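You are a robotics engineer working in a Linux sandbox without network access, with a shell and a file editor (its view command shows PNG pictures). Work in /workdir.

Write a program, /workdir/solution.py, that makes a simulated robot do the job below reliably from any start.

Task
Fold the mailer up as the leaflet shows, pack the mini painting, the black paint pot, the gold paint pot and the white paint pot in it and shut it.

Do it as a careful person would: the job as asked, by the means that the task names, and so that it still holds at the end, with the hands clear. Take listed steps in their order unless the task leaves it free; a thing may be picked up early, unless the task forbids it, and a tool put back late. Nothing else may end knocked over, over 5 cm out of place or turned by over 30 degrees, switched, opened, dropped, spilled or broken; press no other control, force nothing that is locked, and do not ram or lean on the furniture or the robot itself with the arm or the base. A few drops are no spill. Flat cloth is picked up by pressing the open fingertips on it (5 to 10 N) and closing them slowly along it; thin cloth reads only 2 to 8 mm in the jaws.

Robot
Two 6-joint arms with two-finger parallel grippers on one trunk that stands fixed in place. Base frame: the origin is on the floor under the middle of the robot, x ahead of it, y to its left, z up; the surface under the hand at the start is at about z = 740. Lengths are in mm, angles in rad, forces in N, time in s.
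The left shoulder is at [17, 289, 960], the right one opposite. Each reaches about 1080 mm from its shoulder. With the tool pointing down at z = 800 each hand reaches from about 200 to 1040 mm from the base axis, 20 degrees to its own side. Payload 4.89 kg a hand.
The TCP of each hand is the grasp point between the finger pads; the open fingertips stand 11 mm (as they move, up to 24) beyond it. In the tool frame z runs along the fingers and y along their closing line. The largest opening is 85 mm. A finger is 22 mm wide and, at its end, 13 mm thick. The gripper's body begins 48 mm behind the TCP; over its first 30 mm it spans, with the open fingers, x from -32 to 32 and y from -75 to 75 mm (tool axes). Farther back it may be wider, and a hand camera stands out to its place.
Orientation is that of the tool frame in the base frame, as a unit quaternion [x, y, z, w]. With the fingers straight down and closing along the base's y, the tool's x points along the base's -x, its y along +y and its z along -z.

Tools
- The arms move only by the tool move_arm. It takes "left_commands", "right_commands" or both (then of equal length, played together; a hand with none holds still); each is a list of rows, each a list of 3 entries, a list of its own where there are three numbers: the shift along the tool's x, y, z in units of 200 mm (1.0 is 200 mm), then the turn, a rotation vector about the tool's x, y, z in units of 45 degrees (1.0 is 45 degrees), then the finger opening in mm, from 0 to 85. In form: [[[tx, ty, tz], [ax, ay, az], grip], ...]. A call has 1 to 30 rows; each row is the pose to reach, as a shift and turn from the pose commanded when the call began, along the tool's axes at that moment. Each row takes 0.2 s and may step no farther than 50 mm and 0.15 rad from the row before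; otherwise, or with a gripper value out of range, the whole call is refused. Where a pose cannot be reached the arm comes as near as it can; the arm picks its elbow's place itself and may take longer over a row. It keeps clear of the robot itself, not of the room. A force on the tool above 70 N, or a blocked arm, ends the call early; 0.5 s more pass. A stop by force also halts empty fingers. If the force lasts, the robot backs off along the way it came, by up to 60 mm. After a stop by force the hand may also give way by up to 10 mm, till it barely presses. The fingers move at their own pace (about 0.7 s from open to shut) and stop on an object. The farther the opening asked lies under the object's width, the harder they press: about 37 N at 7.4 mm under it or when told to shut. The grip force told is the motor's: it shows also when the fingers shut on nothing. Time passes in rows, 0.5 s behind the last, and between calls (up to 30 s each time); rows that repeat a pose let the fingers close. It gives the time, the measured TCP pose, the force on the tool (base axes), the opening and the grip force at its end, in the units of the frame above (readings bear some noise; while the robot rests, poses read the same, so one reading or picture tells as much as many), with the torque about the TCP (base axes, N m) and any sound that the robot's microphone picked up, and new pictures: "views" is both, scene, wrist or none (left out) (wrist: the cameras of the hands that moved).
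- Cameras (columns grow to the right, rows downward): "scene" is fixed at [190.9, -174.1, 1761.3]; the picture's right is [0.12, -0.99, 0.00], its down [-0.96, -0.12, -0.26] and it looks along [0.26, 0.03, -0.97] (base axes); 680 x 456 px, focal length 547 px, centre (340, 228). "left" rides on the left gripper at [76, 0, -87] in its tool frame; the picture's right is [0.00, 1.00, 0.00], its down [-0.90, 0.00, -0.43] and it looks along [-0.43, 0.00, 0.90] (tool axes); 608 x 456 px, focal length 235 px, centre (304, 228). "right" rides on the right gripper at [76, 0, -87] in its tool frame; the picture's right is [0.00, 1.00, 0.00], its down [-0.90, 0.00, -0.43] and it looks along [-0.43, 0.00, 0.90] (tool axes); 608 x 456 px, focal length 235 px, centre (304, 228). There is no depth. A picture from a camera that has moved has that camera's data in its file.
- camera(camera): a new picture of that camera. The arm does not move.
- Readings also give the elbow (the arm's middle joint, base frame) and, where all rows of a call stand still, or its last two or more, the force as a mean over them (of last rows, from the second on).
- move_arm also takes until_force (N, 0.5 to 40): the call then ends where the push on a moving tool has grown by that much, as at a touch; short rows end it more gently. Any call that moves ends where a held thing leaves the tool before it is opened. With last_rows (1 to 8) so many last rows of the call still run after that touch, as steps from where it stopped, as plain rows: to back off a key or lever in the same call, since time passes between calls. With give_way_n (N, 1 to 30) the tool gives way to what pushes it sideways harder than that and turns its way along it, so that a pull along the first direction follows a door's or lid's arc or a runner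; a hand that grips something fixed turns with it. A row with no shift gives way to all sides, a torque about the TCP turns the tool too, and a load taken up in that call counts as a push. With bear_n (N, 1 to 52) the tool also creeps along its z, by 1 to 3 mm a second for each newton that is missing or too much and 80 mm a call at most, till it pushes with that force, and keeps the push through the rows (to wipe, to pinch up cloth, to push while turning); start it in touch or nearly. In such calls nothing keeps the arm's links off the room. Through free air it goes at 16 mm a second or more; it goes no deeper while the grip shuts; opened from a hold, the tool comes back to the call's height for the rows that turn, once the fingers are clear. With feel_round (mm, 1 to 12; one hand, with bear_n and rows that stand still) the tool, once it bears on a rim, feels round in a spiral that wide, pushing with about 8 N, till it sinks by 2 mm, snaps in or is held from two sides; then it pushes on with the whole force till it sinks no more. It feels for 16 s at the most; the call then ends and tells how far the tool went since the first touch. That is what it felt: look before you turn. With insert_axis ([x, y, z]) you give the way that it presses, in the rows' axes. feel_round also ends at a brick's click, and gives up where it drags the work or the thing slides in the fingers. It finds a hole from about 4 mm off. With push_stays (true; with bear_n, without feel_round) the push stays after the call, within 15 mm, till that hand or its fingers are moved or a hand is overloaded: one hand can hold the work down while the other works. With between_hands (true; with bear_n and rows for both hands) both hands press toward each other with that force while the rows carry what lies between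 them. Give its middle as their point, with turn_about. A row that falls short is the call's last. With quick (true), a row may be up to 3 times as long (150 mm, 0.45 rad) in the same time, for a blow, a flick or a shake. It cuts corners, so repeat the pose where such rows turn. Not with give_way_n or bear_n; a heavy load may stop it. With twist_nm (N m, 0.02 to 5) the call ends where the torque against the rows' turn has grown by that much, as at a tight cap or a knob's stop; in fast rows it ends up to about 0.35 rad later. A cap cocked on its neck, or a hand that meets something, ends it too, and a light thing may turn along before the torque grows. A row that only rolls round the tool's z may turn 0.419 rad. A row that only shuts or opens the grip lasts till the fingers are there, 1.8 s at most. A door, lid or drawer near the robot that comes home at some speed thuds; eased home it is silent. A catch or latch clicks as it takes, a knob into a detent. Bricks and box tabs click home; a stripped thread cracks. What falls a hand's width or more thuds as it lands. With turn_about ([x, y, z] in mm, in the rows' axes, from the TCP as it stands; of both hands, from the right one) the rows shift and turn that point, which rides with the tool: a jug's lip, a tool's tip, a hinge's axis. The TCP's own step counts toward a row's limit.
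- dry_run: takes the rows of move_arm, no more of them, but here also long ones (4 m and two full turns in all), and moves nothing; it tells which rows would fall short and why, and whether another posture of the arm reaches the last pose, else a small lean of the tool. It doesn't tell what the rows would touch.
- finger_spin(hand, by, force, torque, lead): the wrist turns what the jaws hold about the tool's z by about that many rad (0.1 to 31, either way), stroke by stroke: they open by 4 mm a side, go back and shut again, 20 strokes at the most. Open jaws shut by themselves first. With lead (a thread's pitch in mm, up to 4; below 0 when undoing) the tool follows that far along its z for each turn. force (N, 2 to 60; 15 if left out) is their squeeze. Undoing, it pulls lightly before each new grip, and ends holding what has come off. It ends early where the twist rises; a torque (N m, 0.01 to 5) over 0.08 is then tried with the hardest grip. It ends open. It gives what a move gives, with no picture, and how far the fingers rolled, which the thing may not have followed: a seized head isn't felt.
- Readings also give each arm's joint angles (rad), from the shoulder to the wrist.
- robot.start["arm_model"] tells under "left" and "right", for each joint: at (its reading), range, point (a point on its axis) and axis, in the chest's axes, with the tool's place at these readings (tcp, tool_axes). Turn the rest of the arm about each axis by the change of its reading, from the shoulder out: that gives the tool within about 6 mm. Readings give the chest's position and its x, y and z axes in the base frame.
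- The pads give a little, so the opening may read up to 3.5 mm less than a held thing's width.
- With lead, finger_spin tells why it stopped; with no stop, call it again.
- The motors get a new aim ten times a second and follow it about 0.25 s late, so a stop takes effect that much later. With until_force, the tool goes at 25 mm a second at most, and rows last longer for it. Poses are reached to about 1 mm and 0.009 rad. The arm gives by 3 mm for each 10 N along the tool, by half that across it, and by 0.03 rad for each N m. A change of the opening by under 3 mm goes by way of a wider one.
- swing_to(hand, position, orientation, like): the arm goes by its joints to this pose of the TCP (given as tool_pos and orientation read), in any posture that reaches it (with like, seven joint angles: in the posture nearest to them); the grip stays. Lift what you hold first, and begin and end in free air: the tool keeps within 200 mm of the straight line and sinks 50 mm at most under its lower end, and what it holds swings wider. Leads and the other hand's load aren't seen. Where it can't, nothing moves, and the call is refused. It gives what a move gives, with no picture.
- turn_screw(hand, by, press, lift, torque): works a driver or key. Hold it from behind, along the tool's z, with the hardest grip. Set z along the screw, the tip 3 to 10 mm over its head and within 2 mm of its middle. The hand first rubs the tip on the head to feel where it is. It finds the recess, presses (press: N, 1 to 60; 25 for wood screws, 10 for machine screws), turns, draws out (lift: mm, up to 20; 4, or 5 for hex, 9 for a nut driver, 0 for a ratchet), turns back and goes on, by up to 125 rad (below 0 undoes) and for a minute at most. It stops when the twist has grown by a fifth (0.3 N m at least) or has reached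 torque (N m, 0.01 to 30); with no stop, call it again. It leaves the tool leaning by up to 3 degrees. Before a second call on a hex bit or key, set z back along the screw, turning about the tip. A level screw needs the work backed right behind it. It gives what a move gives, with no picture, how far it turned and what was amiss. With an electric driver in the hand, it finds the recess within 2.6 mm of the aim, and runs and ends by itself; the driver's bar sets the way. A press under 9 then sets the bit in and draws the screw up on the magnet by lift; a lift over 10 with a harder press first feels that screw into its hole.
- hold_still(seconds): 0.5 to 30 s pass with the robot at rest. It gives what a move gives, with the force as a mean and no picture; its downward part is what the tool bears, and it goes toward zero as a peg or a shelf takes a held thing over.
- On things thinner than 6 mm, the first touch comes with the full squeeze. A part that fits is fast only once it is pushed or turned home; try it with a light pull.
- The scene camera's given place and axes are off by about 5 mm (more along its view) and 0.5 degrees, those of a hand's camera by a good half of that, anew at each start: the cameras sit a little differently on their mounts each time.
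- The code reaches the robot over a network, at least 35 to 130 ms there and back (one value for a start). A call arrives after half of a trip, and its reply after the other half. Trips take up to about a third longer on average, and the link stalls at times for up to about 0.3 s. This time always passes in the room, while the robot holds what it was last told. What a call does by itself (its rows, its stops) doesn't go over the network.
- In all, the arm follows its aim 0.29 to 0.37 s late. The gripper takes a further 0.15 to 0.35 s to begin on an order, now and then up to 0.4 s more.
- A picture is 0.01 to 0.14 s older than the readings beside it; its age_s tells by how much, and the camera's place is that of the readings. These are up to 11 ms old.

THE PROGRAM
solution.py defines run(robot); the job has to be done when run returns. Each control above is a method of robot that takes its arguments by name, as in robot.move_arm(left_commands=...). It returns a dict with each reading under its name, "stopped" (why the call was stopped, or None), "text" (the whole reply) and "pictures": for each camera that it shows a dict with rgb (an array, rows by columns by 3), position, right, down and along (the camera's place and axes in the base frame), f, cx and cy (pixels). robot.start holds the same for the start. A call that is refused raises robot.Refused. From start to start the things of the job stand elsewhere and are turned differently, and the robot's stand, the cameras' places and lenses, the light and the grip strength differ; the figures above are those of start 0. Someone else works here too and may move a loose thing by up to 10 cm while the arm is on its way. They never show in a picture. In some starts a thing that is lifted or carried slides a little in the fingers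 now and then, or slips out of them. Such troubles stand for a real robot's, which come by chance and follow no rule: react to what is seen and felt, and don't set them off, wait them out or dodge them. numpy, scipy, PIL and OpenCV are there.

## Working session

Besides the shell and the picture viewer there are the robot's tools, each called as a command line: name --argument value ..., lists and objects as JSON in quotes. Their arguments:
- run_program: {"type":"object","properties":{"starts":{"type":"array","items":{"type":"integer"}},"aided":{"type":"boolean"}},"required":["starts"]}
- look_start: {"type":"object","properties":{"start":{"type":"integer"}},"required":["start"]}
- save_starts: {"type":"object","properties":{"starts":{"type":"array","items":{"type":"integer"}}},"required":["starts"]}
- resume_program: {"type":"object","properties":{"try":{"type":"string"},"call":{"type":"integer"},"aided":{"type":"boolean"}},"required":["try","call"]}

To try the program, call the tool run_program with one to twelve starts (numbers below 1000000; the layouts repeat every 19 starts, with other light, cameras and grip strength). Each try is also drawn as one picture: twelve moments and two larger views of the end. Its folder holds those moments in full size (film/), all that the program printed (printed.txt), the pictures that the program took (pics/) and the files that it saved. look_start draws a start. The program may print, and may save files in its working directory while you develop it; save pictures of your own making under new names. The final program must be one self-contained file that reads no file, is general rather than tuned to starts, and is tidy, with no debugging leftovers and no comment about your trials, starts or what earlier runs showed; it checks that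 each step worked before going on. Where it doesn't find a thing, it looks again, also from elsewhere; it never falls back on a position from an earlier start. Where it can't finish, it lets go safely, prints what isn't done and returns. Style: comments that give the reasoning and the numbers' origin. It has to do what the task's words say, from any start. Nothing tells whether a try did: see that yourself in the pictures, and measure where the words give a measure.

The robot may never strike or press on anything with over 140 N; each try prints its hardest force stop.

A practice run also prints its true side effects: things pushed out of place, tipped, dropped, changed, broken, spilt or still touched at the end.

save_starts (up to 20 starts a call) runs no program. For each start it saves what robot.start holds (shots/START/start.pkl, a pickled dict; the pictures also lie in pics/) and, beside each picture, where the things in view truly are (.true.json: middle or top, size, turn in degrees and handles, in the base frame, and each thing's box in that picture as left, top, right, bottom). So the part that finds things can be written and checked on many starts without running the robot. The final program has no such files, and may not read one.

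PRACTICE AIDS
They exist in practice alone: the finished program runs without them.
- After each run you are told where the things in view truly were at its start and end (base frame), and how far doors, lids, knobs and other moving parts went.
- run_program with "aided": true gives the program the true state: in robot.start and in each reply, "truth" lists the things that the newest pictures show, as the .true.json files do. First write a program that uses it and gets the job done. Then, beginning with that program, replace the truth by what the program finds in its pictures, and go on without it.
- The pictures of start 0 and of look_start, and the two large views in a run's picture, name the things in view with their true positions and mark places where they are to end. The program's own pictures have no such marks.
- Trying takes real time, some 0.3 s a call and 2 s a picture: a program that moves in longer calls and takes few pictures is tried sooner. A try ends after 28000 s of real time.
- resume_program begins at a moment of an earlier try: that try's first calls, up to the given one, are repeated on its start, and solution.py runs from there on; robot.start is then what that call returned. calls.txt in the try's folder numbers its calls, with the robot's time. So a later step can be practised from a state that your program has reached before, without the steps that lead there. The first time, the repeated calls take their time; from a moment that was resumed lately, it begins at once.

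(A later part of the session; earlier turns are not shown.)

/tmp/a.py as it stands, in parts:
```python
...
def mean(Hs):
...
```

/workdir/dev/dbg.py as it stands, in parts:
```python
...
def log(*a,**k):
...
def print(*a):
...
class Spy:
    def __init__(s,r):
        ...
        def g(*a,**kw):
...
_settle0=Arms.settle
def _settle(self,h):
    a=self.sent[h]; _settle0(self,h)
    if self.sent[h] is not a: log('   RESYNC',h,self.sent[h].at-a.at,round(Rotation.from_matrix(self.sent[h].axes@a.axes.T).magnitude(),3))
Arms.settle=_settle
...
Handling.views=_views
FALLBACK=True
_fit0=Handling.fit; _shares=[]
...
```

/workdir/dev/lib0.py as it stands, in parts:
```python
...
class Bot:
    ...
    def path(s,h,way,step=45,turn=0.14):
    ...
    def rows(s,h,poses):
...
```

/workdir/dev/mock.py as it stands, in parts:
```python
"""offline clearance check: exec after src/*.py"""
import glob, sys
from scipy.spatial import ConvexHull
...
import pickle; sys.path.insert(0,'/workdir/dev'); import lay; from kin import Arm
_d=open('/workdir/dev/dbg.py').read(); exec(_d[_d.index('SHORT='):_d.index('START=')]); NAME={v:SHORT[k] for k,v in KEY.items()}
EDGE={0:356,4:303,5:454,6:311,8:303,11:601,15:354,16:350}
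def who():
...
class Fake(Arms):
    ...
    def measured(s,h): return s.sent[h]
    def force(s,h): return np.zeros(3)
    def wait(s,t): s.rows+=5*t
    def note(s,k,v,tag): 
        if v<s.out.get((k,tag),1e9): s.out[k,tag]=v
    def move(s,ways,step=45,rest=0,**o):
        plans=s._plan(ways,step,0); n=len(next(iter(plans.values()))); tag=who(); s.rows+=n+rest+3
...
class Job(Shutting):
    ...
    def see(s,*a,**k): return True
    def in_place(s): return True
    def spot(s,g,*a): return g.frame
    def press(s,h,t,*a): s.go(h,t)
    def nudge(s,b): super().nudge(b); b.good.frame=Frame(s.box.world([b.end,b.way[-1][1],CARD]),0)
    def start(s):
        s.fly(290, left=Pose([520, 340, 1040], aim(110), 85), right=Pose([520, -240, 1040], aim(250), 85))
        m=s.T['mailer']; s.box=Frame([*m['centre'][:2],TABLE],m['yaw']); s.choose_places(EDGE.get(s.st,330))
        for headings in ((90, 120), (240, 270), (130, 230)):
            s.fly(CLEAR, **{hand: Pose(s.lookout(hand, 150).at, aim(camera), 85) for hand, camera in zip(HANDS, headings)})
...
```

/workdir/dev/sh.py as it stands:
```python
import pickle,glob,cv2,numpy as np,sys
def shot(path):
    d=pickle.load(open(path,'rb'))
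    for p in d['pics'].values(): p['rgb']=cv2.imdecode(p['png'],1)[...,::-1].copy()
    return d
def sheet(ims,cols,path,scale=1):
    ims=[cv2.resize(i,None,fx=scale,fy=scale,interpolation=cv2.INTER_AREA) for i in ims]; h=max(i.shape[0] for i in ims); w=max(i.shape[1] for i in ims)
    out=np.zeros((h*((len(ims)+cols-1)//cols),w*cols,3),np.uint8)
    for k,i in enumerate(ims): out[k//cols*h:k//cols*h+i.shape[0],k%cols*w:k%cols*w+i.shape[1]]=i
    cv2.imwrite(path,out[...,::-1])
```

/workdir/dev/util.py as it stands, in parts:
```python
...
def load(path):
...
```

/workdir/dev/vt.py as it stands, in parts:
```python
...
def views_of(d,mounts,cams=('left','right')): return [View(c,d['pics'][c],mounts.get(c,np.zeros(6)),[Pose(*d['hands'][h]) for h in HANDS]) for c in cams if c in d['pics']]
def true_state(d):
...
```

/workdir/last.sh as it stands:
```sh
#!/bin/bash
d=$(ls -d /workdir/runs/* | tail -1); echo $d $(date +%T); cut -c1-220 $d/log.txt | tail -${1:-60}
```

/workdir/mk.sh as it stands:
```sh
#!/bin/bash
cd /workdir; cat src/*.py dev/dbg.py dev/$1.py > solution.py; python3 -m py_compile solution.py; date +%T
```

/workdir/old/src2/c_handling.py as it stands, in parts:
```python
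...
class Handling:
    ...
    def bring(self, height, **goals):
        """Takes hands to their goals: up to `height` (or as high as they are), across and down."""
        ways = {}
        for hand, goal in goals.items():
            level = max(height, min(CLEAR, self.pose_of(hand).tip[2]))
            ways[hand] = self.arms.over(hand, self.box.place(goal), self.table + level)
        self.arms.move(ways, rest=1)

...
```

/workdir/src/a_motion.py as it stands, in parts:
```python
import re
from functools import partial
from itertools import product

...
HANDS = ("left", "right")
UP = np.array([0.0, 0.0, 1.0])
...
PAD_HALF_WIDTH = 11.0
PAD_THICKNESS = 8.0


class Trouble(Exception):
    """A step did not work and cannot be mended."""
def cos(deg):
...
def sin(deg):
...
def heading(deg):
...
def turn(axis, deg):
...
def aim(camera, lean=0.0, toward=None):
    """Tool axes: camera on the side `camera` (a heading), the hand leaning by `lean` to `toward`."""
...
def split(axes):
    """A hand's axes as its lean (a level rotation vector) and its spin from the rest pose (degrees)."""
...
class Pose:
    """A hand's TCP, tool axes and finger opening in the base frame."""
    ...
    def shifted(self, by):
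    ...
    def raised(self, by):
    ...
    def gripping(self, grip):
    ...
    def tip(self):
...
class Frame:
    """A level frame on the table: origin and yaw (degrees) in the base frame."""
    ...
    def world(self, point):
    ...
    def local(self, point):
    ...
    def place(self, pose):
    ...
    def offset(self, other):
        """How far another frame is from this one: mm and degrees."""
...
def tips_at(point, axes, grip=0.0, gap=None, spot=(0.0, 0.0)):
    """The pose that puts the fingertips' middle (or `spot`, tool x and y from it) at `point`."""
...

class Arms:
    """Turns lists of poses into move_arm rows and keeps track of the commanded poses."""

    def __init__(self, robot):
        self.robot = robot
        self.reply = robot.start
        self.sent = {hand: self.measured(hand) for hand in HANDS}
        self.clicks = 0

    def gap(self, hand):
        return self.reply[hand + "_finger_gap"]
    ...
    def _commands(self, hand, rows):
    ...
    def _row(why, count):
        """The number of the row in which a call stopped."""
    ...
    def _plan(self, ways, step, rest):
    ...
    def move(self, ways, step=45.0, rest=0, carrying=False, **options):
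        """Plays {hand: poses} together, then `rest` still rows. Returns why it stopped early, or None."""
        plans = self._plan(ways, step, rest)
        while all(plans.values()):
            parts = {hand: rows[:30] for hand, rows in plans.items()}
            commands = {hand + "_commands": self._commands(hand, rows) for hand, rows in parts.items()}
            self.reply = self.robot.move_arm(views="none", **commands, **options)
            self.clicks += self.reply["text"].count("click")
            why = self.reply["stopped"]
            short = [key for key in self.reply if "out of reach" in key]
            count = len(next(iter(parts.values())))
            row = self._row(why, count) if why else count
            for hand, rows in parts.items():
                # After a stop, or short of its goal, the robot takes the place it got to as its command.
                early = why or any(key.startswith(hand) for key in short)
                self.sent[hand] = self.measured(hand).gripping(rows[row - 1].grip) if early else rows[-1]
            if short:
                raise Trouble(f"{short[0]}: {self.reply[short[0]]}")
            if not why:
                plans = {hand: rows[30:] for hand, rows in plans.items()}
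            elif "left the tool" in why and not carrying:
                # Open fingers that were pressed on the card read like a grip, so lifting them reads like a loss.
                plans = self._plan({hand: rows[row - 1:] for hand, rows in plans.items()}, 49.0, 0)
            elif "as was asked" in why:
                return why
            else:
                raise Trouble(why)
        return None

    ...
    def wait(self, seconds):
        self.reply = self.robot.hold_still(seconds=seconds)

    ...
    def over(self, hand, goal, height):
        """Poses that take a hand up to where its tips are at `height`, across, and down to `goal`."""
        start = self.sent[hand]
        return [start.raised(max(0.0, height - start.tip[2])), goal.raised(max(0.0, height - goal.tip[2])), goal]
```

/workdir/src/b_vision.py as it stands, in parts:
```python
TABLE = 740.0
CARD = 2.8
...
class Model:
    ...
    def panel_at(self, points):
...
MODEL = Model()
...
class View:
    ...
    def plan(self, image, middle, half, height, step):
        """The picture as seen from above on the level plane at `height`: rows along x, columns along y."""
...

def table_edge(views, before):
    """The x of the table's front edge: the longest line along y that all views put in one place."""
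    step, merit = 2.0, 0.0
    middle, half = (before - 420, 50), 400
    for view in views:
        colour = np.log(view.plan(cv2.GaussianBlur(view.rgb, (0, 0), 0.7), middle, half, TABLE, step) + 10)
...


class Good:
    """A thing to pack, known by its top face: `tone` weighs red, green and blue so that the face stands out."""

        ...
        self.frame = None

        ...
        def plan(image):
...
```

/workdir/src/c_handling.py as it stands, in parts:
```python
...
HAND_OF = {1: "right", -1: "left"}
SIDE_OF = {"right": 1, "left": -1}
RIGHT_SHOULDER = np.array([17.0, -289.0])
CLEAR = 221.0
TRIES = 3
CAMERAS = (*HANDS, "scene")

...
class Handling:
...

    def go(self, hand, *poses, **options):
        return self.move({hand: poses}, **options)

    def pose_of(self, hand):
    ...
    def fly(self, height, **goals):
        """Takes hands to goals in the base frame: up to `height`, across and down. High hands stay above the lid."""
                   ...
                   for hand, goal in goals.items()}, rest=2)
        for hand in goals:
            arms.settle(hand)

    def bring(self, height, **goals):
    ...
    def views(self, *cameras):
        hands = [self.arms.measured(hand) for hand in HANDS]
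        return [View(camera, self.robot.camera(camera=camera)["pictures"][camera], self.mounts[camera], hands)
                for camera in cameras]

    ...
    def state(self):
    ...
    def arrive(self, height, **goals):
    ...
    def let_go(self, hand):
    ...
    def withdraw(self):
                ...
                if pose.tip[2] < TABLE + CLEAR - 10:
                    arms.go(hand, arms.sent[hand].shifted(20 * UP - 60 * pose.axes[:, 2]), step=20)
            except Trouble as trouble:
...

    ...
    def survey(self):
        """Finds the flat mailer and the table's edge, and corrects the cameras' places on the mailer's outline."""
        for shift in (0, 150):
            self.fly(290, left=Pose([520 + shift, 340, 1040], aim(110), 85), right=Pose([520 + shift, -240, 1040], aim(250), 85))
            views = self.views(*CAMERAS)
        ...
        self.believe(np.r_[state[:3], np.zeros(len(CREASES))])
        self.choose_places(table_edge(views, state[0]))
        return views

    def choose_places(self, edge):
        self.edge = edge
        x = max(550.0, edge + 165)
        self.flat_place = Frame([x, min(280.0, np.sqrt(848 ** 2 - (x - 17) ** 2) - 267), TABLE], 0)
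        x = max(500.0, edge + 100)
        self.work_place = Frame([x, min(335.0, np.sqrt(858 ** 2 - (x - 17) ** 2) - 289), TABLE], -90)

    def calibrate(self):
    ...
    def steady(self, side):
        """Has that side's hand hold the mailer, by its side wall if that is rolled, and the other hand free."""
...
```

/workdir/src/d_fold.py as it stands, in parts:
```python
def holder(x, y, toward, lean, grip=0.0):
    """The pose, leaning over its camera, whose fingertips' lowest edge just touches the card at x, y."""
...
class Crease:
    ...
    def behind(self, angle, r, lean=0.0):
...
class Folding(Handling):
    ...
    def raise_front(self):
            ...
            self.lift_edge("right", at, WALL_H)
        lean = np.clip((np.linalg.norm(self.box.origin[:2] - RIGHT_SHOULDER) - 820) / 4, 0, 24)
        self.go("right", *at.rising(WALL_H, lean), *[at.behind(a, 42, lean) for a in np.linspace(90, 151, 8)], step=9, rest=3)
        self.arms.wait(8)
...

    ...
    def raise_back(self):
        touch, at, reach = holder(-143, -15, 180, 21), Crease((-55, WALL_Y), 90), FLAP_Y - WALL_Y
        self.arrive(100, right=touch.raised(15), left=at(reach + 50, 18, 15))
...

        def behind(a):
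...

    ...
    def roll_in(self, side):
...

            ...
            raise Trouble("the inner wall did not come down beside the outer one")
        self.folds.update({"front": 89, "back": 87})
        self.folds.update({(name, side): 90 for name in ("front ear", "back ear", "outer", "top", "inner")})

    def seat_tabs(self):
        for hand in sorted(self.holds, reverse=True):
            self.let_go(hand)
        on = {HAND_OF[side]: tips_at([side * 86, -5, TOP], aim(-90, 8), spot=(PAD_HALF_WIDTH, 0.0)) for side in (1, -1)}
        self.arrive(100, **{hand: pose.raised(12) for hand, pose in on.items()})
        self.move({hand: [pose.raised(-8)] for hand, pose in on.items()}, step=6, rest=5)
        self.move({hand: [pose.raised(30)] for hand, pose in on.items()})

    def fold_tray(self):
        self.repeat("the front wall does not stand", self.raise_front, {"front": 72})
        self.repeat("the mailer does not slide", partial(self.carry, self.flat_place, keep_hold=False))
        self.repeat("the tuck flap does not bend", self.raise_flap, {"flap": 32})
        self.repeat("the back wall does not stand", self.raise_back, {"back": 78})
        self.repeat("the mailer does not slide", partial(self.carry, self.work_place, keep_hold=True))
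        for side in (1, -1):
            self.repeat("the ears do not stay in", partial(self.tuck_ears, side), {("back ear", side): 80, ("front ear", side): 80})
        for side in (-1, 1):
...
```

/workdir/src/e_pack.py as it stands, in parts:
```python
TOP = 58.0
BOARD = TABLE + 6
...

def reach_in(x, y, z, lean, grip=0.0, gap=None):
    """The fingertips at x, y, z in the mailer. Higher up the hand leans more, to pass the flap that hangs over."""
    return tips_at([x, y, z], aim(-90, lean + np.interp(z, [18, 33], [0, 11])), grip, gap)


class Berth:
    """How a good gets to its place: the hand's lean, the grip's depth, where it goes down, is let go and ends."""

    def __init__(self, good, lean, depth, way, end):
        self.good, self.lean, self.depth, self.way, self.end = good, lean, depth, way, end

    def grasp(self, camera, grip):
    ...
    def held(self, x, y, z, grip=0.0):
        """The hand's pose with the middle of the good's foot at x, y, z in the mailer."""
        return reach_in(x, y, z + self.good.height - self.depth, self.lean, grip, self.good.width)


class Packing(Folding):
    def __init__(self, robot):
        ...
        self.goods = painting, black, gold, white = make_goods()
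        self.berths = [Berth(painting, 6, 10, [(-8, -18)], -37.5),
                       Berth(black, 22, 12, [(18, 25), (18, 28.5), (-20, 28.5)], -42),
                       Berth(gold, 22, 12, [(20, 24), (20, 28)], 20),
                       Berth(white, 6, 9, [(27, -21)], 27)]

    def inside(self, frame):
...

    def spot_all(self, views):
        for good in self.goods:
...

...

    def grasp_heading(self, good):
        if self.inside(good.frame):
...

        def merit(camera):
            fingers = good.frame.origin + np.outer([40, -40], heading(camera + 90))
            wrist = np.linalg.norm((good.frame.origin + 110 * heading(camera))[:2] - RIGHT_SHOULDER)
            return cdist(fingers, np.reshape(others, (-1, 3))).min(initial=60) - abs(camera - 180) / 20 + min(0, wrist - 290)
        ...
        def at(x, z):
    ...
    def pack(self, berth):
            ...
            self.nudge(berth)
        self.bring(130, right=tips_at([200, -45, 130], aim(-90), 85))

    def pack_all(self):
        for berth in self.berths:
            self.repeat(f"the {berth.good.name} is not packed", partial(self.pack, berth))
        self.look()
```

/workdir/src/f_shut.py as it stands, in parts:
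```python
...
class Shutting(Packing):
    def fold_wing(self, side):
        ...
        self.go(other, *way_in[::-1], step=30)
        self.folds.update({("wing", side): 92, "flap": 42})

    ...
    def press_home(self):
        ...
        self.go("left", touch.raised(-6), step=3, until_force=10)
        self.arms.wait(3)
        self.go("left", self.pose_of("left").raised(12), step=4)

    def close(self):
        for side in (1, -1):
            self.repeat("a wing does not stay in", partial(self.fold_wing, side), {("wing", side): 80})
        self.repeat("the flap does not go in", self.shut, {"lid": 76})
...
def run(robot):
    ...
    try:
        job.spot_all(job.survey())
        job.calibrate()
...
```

View /workdir/tmp/a.png

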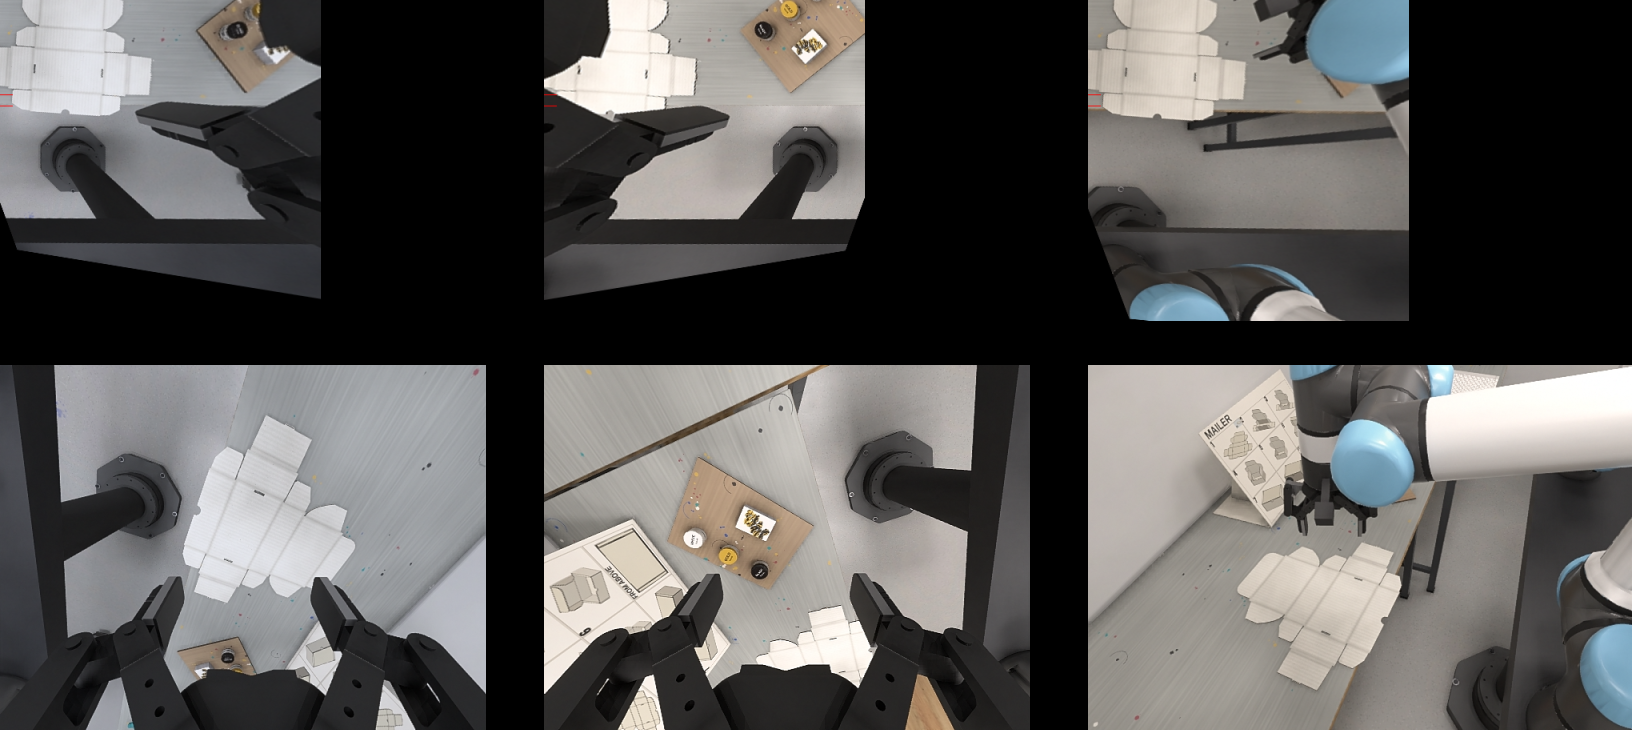

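```bash
cd /workdir && cat > tmp/p1.py <<'E'
import re
def sub(path,old,new,n=1):
    s=open(path).read(); assert s.count(old)>=1,(path,old); 
    if n==1: assert s.count(old)==1,(path,old,s.count(old))
    open(path,'w').write(s.replace(old,new))
A,B,C,D,E,F=[f'/workdir/src/{n}.py' for n in ('a_motion','b_vision','c_handling','d_fold','e_pack','f_shut')]
E
cat > tmp/p2.py <<'E'
exec(open('/workdir/tmp/p1.py').read())
sub(A,'''PAD_THICKNESS = 8.0
''','''PAD_THICKNESS = 8.0
ARM_BASES = {"left": np.array([60.0, 420.0, 960.0]), "right": np.array([60.0, -420.0, 960.0])}
''')
sub(A,'''class Arms:
''','''def overreach(hand, pose):
    """How far a pose lies beyond the arm's reach (below 0: within it), and the level way away from the arm's base."""
    wrist = pose.at - 242 * pose.axes[:, 2] - ARM_BASES[hand]
    radius = np.linalg.norm(wrist[:2])
    out = np.r_[wrist[:2], 0] / radius
    tilt = np.arctan2(pose.axes[:, 2] @ out, -pose.axes[2, 2])
    level = np.sqrt(805 ** 2 - (wrist[2] - 100 * np.sin(tilt)) ** 2) + 100 * np.cos(tilt)
    return radius - np.hypot(level, 134), out


def within_reach(hand, pose):
    excess, out = overreach(hand, pose)
    return pose.shifted(-max(0.0, excess) * out)


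class Arms:
''')
sub(A,'''        self.clicks = 0

''','''        self.adrift = set()
        self.clicks = 0

    def call(self, control, **arguments):
        reply = getattr(self.robot, control)(**arguments)
        self.clicks += reply["text"].count("click")
        return reply

''')
s=open(A).read(); i=s.index('            self.reply = self.robot.move_arm('); j=s.index('    def go(self, hand, *poses')
s=s[:i]+'''            self.reply = self.call("move_arm", views="none", **commands, **options)
            why = self.reply["stopped"]
            short = [key for key in self.reply if "out of reach" in key]
            count = len(next(iter(parts.values())))
            row = self._row(why, count) if why else count
            left_over = {hand: plans[hand][row - 1:] if hand in plans else [self.sent[hand]] for hand in HANDS}
            for hand, (pose, *_) in left_over.items():
                self.sent[hand] = pose
                # After a stop (both hands), or short of its goal, the robot takes the place it got to as its command.
                if why or any(key.startswith(hand) for key in short):
                    self.sent[hand] = self.measured(hand).gripping(pose.grip)
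                    self.adrift.add(hand)
            if short:
                raise Trouble(f"{short[0]}: {self.reply[short[0]]}")
            if not why:
                plans = {hand: rows[30:] for hand, rows in plans.items()}
            elif "left the tool" in why and not carrying:
                # Open fingers that were pressed on the card read like a grip, so lifting them reads like a loss.
                plans = self._plan(left_over, 49.0, 0)
            elif "as was asked" in why:
                return why
            else:
                raise Trouble(why)
        return None

    def settle(self, hand):
        """After a stop the robot's command is known only to a few mm. A swing to the spot pins it down again."""
        pose = self.sent[hand]
        if hand in self.adrift:
            with suppress(self.robot.Refused):
                self.reply = self.call("swing_to", hand=hand, position=pose.at.tolist(), like=self.reply[hand + "_joint angles"],
                                       orientation=Rotation.from_matrix(pose.axes).as_quat().tolist())
                self.adrift.remove(hand)

'''+s[j:]
open(A,'w').write(s)
sub(A,'import re\n','import re\nfrom contextlib import suppress\n')
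sub(A,'self.robot.hold_still(seconds=seconds)','self.call("hold_still", seconds=seconds)')
sub(A,'''        start = self.sent[hand]
        return [start.raised(max(0.0, height - start.tip[2])), goal.raised(max(0.0, height - goal.tip[2])), goal]''',
'''        highs = [pose.raised(max(0.0, height - pose.tip[2])) for pose in (self.sent[hand], goal)]
        return [within_reach(hand, pose) for pose in (*highs, goal)]''')

s=open(B).read(); i=s.index('def table_edge'); j=s.index('class Good')
s=s[:i]+'''def table_edge(views, mailer):
    """The x of the table's front edge: the longest line along y, off the mailer, that the views put in one place."""
    step, half, merit = 2.0, 400, 0.0
    middle = mailer.origin[0] - half - 20, 50
    axis = np.arange(-half, half + step / 2, step)
    ground = np.stack(np.meshgrid(middle[0] + axis, middle[1] + axis, [TABLE], indexing="ij"), -1).reshape(-1, 3)
    bare = (MODEL.panel_at(mailer.local(ground)[:, :2]) < 0).reshape(len(axis), -1)
    for view in views:
        colour = np.log(view.plan(cv2.GaussianBlur(view.rgb, (0, 0), 0.7), middle, half, TABLE, step) + 10)
        along_x, along_y = (np.abs(slope).max(axis=2) for slope in np.gradient(cv2.blur(colour, (7, 1)), axis=(0, 1)))
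        known = cv2.erode(view.plan(view.free, middle, half, TABLE, step) * bare, np.ones((9, 9))) > 0.9
        line = np.clip((along_x - 2 * along_y - 0.008) / 0.02, 0, 1) * known
        merit += np.sqrt(cv2.dilate(line.astype(np.float32), np.ones((7, 1))).mean(axis=1))
    return middle[0] + axis[np.argmax(cv2.blur(merit, (1, 5)))]


'''+s[j:]
open(B,'w').write(s)

sub(C,'RIGHT_SHOULDER = np.array([17.0, -289.0])\n','')
sub(C,'CLEAR = 221.0\n','CLEAR = 221.0\nHIGH = 290.0\n')
sub(C,'''        for hand in goals:
            arms.settle(hand)
''','''        for hand, goal in goals.items():
            if goal.tip[2] > TABLE + 90:
                arms.settle(hand)
''')
sub(C,'self.robot.camera(camera=camera)','self.arms.call("camera", camera=camera)')
sub(C,'arms.go(hand, arms.sent[hand].shifted(20 * UP - 60 * pose.axes[:, 2]), step=20)','arms.go(hand, within_reach(hand, arms.sent[hand].shifted(20 * UP - 60 * pose.axes[:, 2])), step=20)')
sub(C,'self.fly(290, left','self.fly(HIGH, left')
sub(C,'''        self.choose_places(table_edge(views, state[0]))
        return views
''','''        self.choose_places(table_edge(views, self.box))
''')
sub(C,'''        self.edge = edge
        x = max(550.0, edge + 165)
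        self.flat_place = Frame([x, min(280.0, np.sqrt(848 ** 2 - (x - 17) ** 2) - 267), TABLE], 0)
        x = max(500.0, edge + 100)
        self.work_place = Frame([x, min(335.0, np.sqrt(858 ** 2 - (x - 17) ** 2) - 289), TABLE], -90)
''','''        def place(x, y, reach, yaw):
            base = ARM_BASES["right"]
            return Frame([x, min(y, base[1] + np.sqrt(reach ** 2 - (x - base[0]) ** 2)), TABLE], yaw)
        self.edge = edge
        self.flat_place = place(max(550.0, edge + 165), 280, 896, 0)
        self.work_place = place(max(500.0, edge + 100), 335, 910, -90)
''')
sub(D,'''        lean = np.clip((np.linalg.norm(self.box.origin[:2] - RIGHT_SHOULDER) - 820) / 4, 0, 24)
''','''        lean = next((lean for lean in (0, 8, 16) if overreach("right", self.box.place(at.behind(151, 42, lean)))[0] < 0), 24)
''')
sub(D,'holder(-143, -15, 180, 21)','holder(-143, -15, 190, 24)')
sub(D,'self.folds.update({"front": 89, "back": 87})','self.folds.update({"front": 89, "back": 85})')
sub(D,'''        for hand in sorted(self.holds, reverse=True):
            self.let_go(hand)
        on = {HAND_OF[side]: tips_at([side * 86, -5, TOP], aim(-90, 8), spot=(PAD_HALF_WIDTH, 0.0)) for side in (1, -1)}
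        self.arrive(100, **{hand: pose.raised(12) for hand, pose in on.items()})
        self.move({hand: [pose.raised(-8)] for hand, pose in on.items()}, step=6, rest=5)
        self.move({hand: [pose.raised(30)] for hand, pose in on.items()})
''','''        on = {HAND_OF[side]: tips_at([side * 86, -5, TOP], aim(-90, 8), spot=(PAD_HALF_WIDTH, 0.0)) for side in (1, -1)}
        for attempt in range(TRIES):
            for side in (1, -1) if attempt else ():
                self.steady(side)
            for hand in sorted(self.holds, reverse=True):
                self.let_go(hand)
            self.arrive(100, **{hand: pose.raised(12) for hand, pose in on.items()})
            self.move({hand: [pose.raised(-8)] for hand, pose in on.items()}, step=6, rest=5)
            self.move({hand: [pose.raised(30)] for hand, pose in on.items()})
            if self.arms.clicks >= 2:
                return
        print("The tabs were not heard to click.")
''')

sub(E,'''def reach_in(x, y, z, lean, grip=0.0, gap=None):''','''def reach_in(x, y, z, lean, grip=0.0, gap=None, cant=0.0):''')
sub(E,'aim(-90, lean + np.interp(z, [18, 33], [0, 11])), grip, gap)','turn([0, -1, 0], cant) @ aim(-90, lean + np.interp(z, [18, 33], [0, 11])), grip, gap)')
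sub(E,'''    def __init__(self, good, lean, depth, way, end):
        self.good, self.lean, self.depth, self.way, self.end = good, lean, depth, way, end
''','''    def __init__(self, good, lean, depth, way, end, cant=0.0):
        self.good, self.lean, self.depth, self.way, self.end, self.cant = good, lean, depth, way, end, cant
''')
sub(E,'''        return reach_in(x, y, z + self.good.height - self.depth, self.lean, grip, self.good.width)''',
'''        rise = self.good.height - self.depth + self.good.width / 2 * sin(self.cant)
        return reach_in(x, y, z + rise, self.lean, grip, self.good.width, self.cant)''')
sub(E,'Berth(painting, 6, 10, [(-8, -18)], -37.5)','Berth(painting, 6, 10, [(-8, -18)], -32)')
sub(E,'Berth(white, 6, 9, [(27, -21)], 27)','Berth(white, 6, 9, [(38, -21)], 40, cant=9)')
s=open(E).read(); i=s.index('    def spot_all'); j=s.index('    def grasp_heading')
s=s[:i]+'''    def overlook(self, goods):
        """Looks for goods from above the leaflet. Its drawings can pass for one, but not in one place from two sides."""
        sightings = {good: {} for good in goods}
        for good in goods:
            good.frame = None
        for x, y, camera in ((130, -130, 180), (150, -190, 240), (170, 40, 210), (260, -120, 150)):
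            self.fly(HIGH, right=tips_at([self.edge + x, y, TABLE + HIGH], aim(camera), 85))
            for view, good in product(self.views("scene", "right"), goods):
                frame = good.frame or self.spot(good, [view], Frame([self.edge + 250, -50, BOARD], 0), 400)
                if frame is not None:
                    seen = sightings[good]
                    seen[tuple(view.eye.round(-1))] = frame
                    if sum(frame.offset(other)[0] < 15 for other in seen.values()) > 1:
                        good.frame = frame
            if all(good.frame for good in goods):
                return

    def close_up(self, good):
        """Looks for a good from near by, within 130 mm of where it was."""
        for camera in (180, 240):
            self.fly(110, right=tips_at(good.frame.origin + 20 * heading(camera) + 170 * UP, aim(camera), 85))
            frame = self.spot(good, self.views("right"), good.frame, 130)
            if frame is not None:
                good.frame = frame
                return True
        return False

    def look_in(self, good):
        """Looks into the mailer, with the camera over its opening; tells whether the good lies there."""
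        for x in (66, 100):
            self.bring(100, right=tips_at([x, -68, 100], aim(180), 85))
            views = self.views(*HANDS)
            self.see(views)
            frame = self.spot(good, views[1:], Frame(self.box.world([0, 0, CARD]), 0), 66)
            if frame is not None and self.inside(frame):
                good.frame = frame
                return True
        return False

    def hunt(self, good):
        """Looks for a good where it was last, in the mailer, and then all over the table."""
        if good.frame is not None and not self.inside(good.frame) and self.close_up(good) or self.look_in(good):
            return
        self.overlook([good])
        if good.frame is None:
            raise Trouble(f"the {good.name} is not to be seen")

'''+s[j:]
open(E,'w').write(s)
sub(E,'(good.frame.origin + 110 * heading(camera))[:2] - RIGHT_SHOULDER)','(good.frame.origin + 110 * heading(camera) - ARM_BASES["right"])[:2])')
sub(E,'''    def pack_all(self):
''','''    def pack_all(self):
        self.overlook(self.goods)
''')
sub(E,"self.bring(130, right=tips_at([200, -45, 130], aim(-90), 85))","self.bring(100, right=tips_at([200, -60, 130], aim(-90), 85))")
sub(F,'self.folds.update({("wing", side): 92, "flap": 42})','self.folds.update({("wing", side): 92, "back": 90, "lid": -1, "flap": 42})')
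sub(F,'''        self.arms.wait(3)
        self.go("left", self.pose_of("left").raised(12), step=4)
''','''        self.arms.wait(3)
        height = self.pose_of("left").tip[2]
        self.go("left", self.pose_of("left").raised(12), step=4)
        if height > TOP + 5:
            raise Trouble("something is in the lid's way")
''')
sub(F,'job.spot_all(job.survey())','job.survey()')
G='/workdir/dev/dbg.py'
sub(G,'''    a=self.sent[h]; _settle0(self,h)
    if self.sent[h] is not a: log('   RESYNC',h,self.sent[h].at-a.at,round(Rotation.from_matrix(self.sent[h].axes@a.axes.T).magnitude(),3))''',
'''    was=h in self.adrift; e=self.measured(h).at-self.sent[h].at; _settle0(self,h)
    if was: log('   PIN',h,e,self.measured(h).at-self.sent[h].at,'REFUSED' if h in self.adrift else '')
    elif np.linalg.norm(e)>5.5: log('   OFF',h,e)''')
M='/workdir/dev/mock.py'
sub(M,"    def wait(s,t): s.rows+=5*t\n","    def wait(s,t): s.rows+=5*t\n    def settle(s,h): pass\n    clicks=2\n")
sub(M,"    def spot(s,g,*a): return g.frame\n","    def spot(s,g,*a): return g.frame\n    def overlook(s,goods):\n        keep=[g.frame for g in goods]; super().overlook(goods)\n        for g,f in zip(goods,keep): g.frame=f\n")
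sub(M,"s.choose_places(EDGE.get(s.st,330))","s.choose_places(EDGE.get(s.st,330)+float(os.environ.get('DE',0)))")
sub(M,"import glob, sys","import glob, sys, os")
E
python3 tmp/p2.py && cat > tmp/t7.py <<'E'
import sys,re; sys.path.insert(0,'/workdir/dev')
from vt import *
for run in sorted(glob.glob('/workdir/runs/04[01]_*')):
    d=shot(run+'/shot001.pkl'); V=views_of(d,{},('left','right','scene')); t=true_state(d); st=int(run.split('start')[1])
    print(st,st%19,len(V),t[:3],table_edge(V,Frame([*t[:2],TABLE],t[2])))
E
python3 tmp/t7.py; time python3 dev/mock.py 0,5,6,11 look_in,put_in,nudge,pack,raise_back,overlook,close_up
```

```text
38 0 3 [ 518.   117.  -111.8] 356.0
42 4 3 [ 423.  306. -108.] 303.0
43 5 3 [538.  280.  -93.7] 456.0
44 6 3 [423.  220.  -60.1] 311.0
46 8 3 [ 447.   303.  -113.9] 303.0
49 11 3 [813.  202.  -29.9] 601.0
53 15 3 [552.  179.    6.2] 356.0
54 16 3 [602. 217. -67.] 350.0
57 0 3 [ 519.   117.  -111.8] 355.0
58 1 3 [579.  161.  -60.1] 301.0
61 4 3 [ 422.  306. -108.] 306.0
62 5 3 [538.  280.  -93.7] 452.0
63 6 3 [423.  220.  -60.1] 303.0
65 8 3 [ 447.   303.  -113.9] 305.0
68 11 3 [813.  201.  -29.9] 603.0
72 15 3 [552.  179.    6.2] 354.0
0 [550. 280.] [500. 335.] 616s raise_back:71 left fin+-T -9.8; raise_back:71 left fin--T -9.5; raise_back:72 left fin+-T -0.43; raise_back:72 left fin--T -0.43; raise_back:73 left fin+-T -9.9; raise_back:73 left fin--T -9.4; raise_back:78 left fin+-T -4.7; raise_back:78 left fin--T -4.7; raise_back:78 left link+-T 0.95; raise_back:78 left link--T 0.95; put_in:142 right link+-F 2.5; put_in:142 right link--F 3.2; put_in:146 right link+-F 4.1; put_in:146 right link--F 4.9; put_in:147 right link+-F 3.6; put_in:147 right fin--rt 3.5; put_in:147 right fin--ri 3.5; put_in:148 right link+-F 2; put_in:148 right link--F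 4.2; put_in:148 right fin--rt 4.2; put_in:148 right fin--ri 4.3
5 [619. 280.] [554. 335.] 612s raise_back:71 left fin+-T -9.8; raise_back:71 left fin--T -9.5; raise_back:72 left fin+-T -0.43; raise_back:72 left fin--T -0.43; raise_back:73 left fin+-T -9.9; raise_back:73 left fin--T -9.4; raise_back:78 left fin+-T -4.7; raise_back:78 left fin--T -4.7; raise_back:78 left link+-T 0.95; raise_back:78 left link--T 0.95; put_in:142 right link+-F 2.5; put_in:142 right link--F 3.2; put_in:146 right link+-F 4.1; put_in:146 right link--F 4.9; put_in:147 right link+-F 3.6; put_in:147 right fin--rt 3.5; put_in:147 right fin--ri 3.5; put_in:148 right link+-F 2; put_in:148 right link--F 4.2; put_in:148 right fin--rt 4.2; put_in:148 right fin--ri 4.3
6 [550. 280.] [500. 335.] 609s raise_back:71 left fin+-T -9.8; raise_back:71 left fin--T -9.5; raise_back:72 left fin+-T -0.43; raise_back:72 left fin--T -0.43; raise_back:73 left fin+-T -9.9; raise_back:73 left fin--T -9.4; raise_back:78 left fin+-T -4.7; raise_back:78 left fin--T -4.7; raise_back:78 left link+-T 0.95; raise_back:78 left link--T 0.95; tuck_ear:98 right leaflet 25; tuck_ear:99 right leaflet 21; put_in:142 right link+-F 2.5; put_in:142 right link--F 3.2; put_in:146 right link+-F 4.1; put_in:146 right link--F 4.9; put_in:147 right link+-F 3.6; put_in:147 right fin--rt 3.5; put_in:147 right fin--ri 3.5; put_in:148 right link+-F 2; put_in:148 right link--F 4.2; put_in:148 right fin--rt 4.2; put_in:148 right fin--ri 4.3
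11 [766.  131.7] [701.  225.9] 609s raise_back:71 left fin+-T -9.8; raise_back:71 left fin--T -9.5; raise_back:72 left fin+-T -0.43; raise_back:72 left fin--T -0.43; raise_back:73 left fin+-T -9.9; raise_back:73 left fin--T -9.4; raise_back:78 left fin+-T -4.7; raise_back:78 left fin--T -4.7; raise_back:78 left link+-T 0.95; raise_back:78 left link--T 0.95; overlook:59 right j2 0.094; close_up:73 right j2 0.094; put_in:142 right link+-F 2.5; put_in:142 right link--F 3.2; put_in:146 right link+-F 4.1; put_in:146 right link--F 4.9; put_in:147 right link+-F 3.6; put_in:147 right fin--rt 3.5; put_in:147 right fin--ri 3.5; put_in:148 right link+-F 2; put_in:148 right link--F 4.2; put_in:148 right fin--rt 4.2; put_in:148 right fin--ri 4.3
real	1m0.030s
user	1m0.047s
sys	0m0.100s
```

```bash
cd /workdir && cat > tmp/t8.py <<'E'
import sys; sys.argv=['x']; __name__='m'; exec(open('/workdir/dev/mock.py').read())
REC=[]
def move(s,ways,step=45,rest=0,**o):
    plans=s._plan(ways,step,0); n=len(next(iter(plans.values()))); tag=who()
    for i in range(n):
        for h in plans: s.sent[h]=plans[h][i]
        L,R=s.sent['left'],s.sent['right']
        if (i%2==0 or i==n-1): REC.append((s.job.st,tag,L.at,L.axes,L.grip,R.at,R.axes,R.grip))
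Fake.move=move
for st in (0,5,6,11,16):
    j=Job(st); j.start(); j.fold_tray(); j.pack_all(); j.close()
pickle.dump(REC,open('/workdir/tmp/rec.pkl','wb')); print(len(REC))
E
python3 tmp/t8.py; cat > dev/e7.py <<'E'

def run(robot):
    a=Arms(robot); REC=pickle.load(open('/workdir/tmp/rec.pkl','rb')); done=set()
    from itertools import groupby
    for (st,tag),G in groupby(REC,key=lambda r:r[:2]):
        G=list(G)[-28:]; L=[Pose(*g[2:5]) for g in G]; R=[Pose(*g[5:8]) for g in G]
        d=min(np.linalg.norm((l.at-200*l.axes[:,2])-(r.at-200*r.axes[:,2])) for l,r in zip(L,R))
        if d>480: continue
        for m in (14,7,0):
            R2=[]
            for l,r in zip(L,R):
                v=(l.at-200*l.axes[:,2])-(r.at-200*r.axes[:,2]); R2.append(r.shifted(m*v/np.linalg.norm(v)))
            try: t=robot.dry_run(left_commands=a._commands('left',L),right_commands=a._commands('right',R2))['text']
            except robot.Refused as e: t='REF '+str(e)
            if 'every row' in t: break
            last=t
        if m<14: log(st,tag,'ok at' if 'every row' in t else 'FAILS',m,len(G),last[:130].replace('\n',' '))
E
./mk.sh e7
```

```text
5179
15:02:39
```

run_program --starts '[0]' --aided true

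```text
start 0: the program ran to its end; ended at 101 s after 1106 calls; force stops 0; side effects: none; picture: runs/045_start0/film.png
truly, at the start (base frame, mm): mailer middle [518.0, 117.0, 741.0], turned -112.0 degrees; mini painting middle [540.0, -307.0, 754.0], turned -49.0 degrees; mailer inside top [522.0, 115.0, 743.0], turned -112.0 degrees; black paint pot middle [434.0, -268.0, 758.0], turned -61.0 degrees; gold paint pot middle [496.0, -221.0, 758.0], turned -52.0 degrees; white paint pot middle [558.0, -173.0, 758.0], turned -43.0 degrees; small goods board middle [528.0, -259.0, 743.0], turned -53.0 degrees; mailer back wall middle [592.0, 88.0, 741.0], turned to -0.0 degrees (shut 90.0, open 0.0); mailer front wall middle [445.0, 146.0, 741.0], turned to 0.0 degrees (shut 90.0, open 0.0); mailer left outer wall middle [562.0, 227.0, 741.0], turned to -0.0 degrees (shut 90.0, open 0.0); mailer left back ear middle [631.0, 190.0, 741.0], turned to 0.0 degrees (shut 90.0, open 0.0); mailer lid middle [664.0, 59.0, 741.0], turned to -0.0 degrees (shut 90.0, open 0.0); mailer right back ear middle [550.0, -14.0, 741.0], turned to 0.0 degrees (shut 90.0, open 0.0); mailer right outer wall middle [475.0, 7.0, 741.0], turned to -0.0 degrees (shut 90.0, open 0.0); mailer left wall top middle [574.0, 256.0, 741.0], turned to -0.0 degrees (shut 90.0, open 0.0); mailer left front ear middle [487.0, 248.0, 741.0], turned to -0.0 degrees (shut 90.0, open 0.0)
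truly, at the end (base frame, mm): mailer middle [518.0, 117.0, 741.0], turned -112.0 degrees; mini painting middle [540.0, -307.0, 754.0], turned -49.0 degrees; mailer inside top [522.0, 115.0, 743.0], turned -112.0 degrees; black paint pot middle [434.0, -268.0, 758.0], turned -61.0 degrees; gold paint pot middle [496.0, -221.0, 758.0], turned -52.0 degrees; white paint pot middle [558.0, -173.0, 758.0], turned -43.0 degrees; small goods board middle [528.0, -259.0, 743.0], turned -53.0 degrees; mailer back wall middle [592.0, 88.0, 741.0], turned to -0.0 degrees (shut 90.0, open 0.0); mailer front wall middle [445.0, 146.0, 741.0], turned to 0.0 degrees (shut 90.0, open 0.0); mailer left outer wall middle [562.0, 227.0, 741.0], turned to -0.0 degrees (shut 90.0, open 0.0); mailer left back ear middle [631.0, 190.0, 741.0], turned to 0.0 degrees (shut 90.0, open 0.0); mailer lid middle [664.0, 59.0, 741.0], turned to -0.0 degrees (shut 90.0, open 0.0); mailer right back ear middle [550.0, -14.0, 741.0], turned to 0.0 degrees (shut 90.0, open 0.0); mailer right outer wall middle [475.0, 7.0, 741.0], turned to -0.0 degrees (shut 90.0, open 0.0); mailer left wall top middle [574.0, 256.0, 741.0], turned to -0.0 degrees (shut 90.0, open 0.0); mailer left front ear middle [487.0, 248.0, 741.0], turned to -0.0 degrees (shut 90.0, open 0.0)
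truly, parts that move: mailer back wall turns from 90 (shut) to 0 (open) degrees: -0 at the start, -0 to -0 on the way, -0 at the end; mailer front wall turns from 90 (shut) to 0 (open) degrees: 0 at the start, 0 to 0 on the way, 0 at the end; mailer left outer wall turns from 90 (shut) to 0 (open) degrees: -0 at the start, -0 to -0 on the way, -0 at the end; mailer left back ear turns from 90 (shut) to 0 (open) degrees: 0 at the start, 0 to 0 on the way, 0 at the end; mailer lid turns from 90 (shut) to 0 (open) degrees: -0 at the start, -0 to -0 on the way, -0 at the end; mailer right back ear turns from 90 (shut) to 0 (open) degrees: 0 at the start, 0 to 0 on the way, 0 at the end; mailer right outer wall turns from 90 (shut) to 0 (open) degrees: -0 at the start, -0 to -0 on the way, -0 at the end; mailer left wall top turns from 90 (shut) to 0 (open) degrees: -0 at the start, -0 to -0 on the way, -0 at the end
```

```bash
cd /workdir && ./last.sh 70
```

```text
/workdir/runs/045_start0 15:11:54
```

```bash
cd /workdir && sed -i 's/^FALLBACK=True/FALLBACK=False/' dev/dbg.py && ./mk.sh s2
```

```text
15:12:08
```

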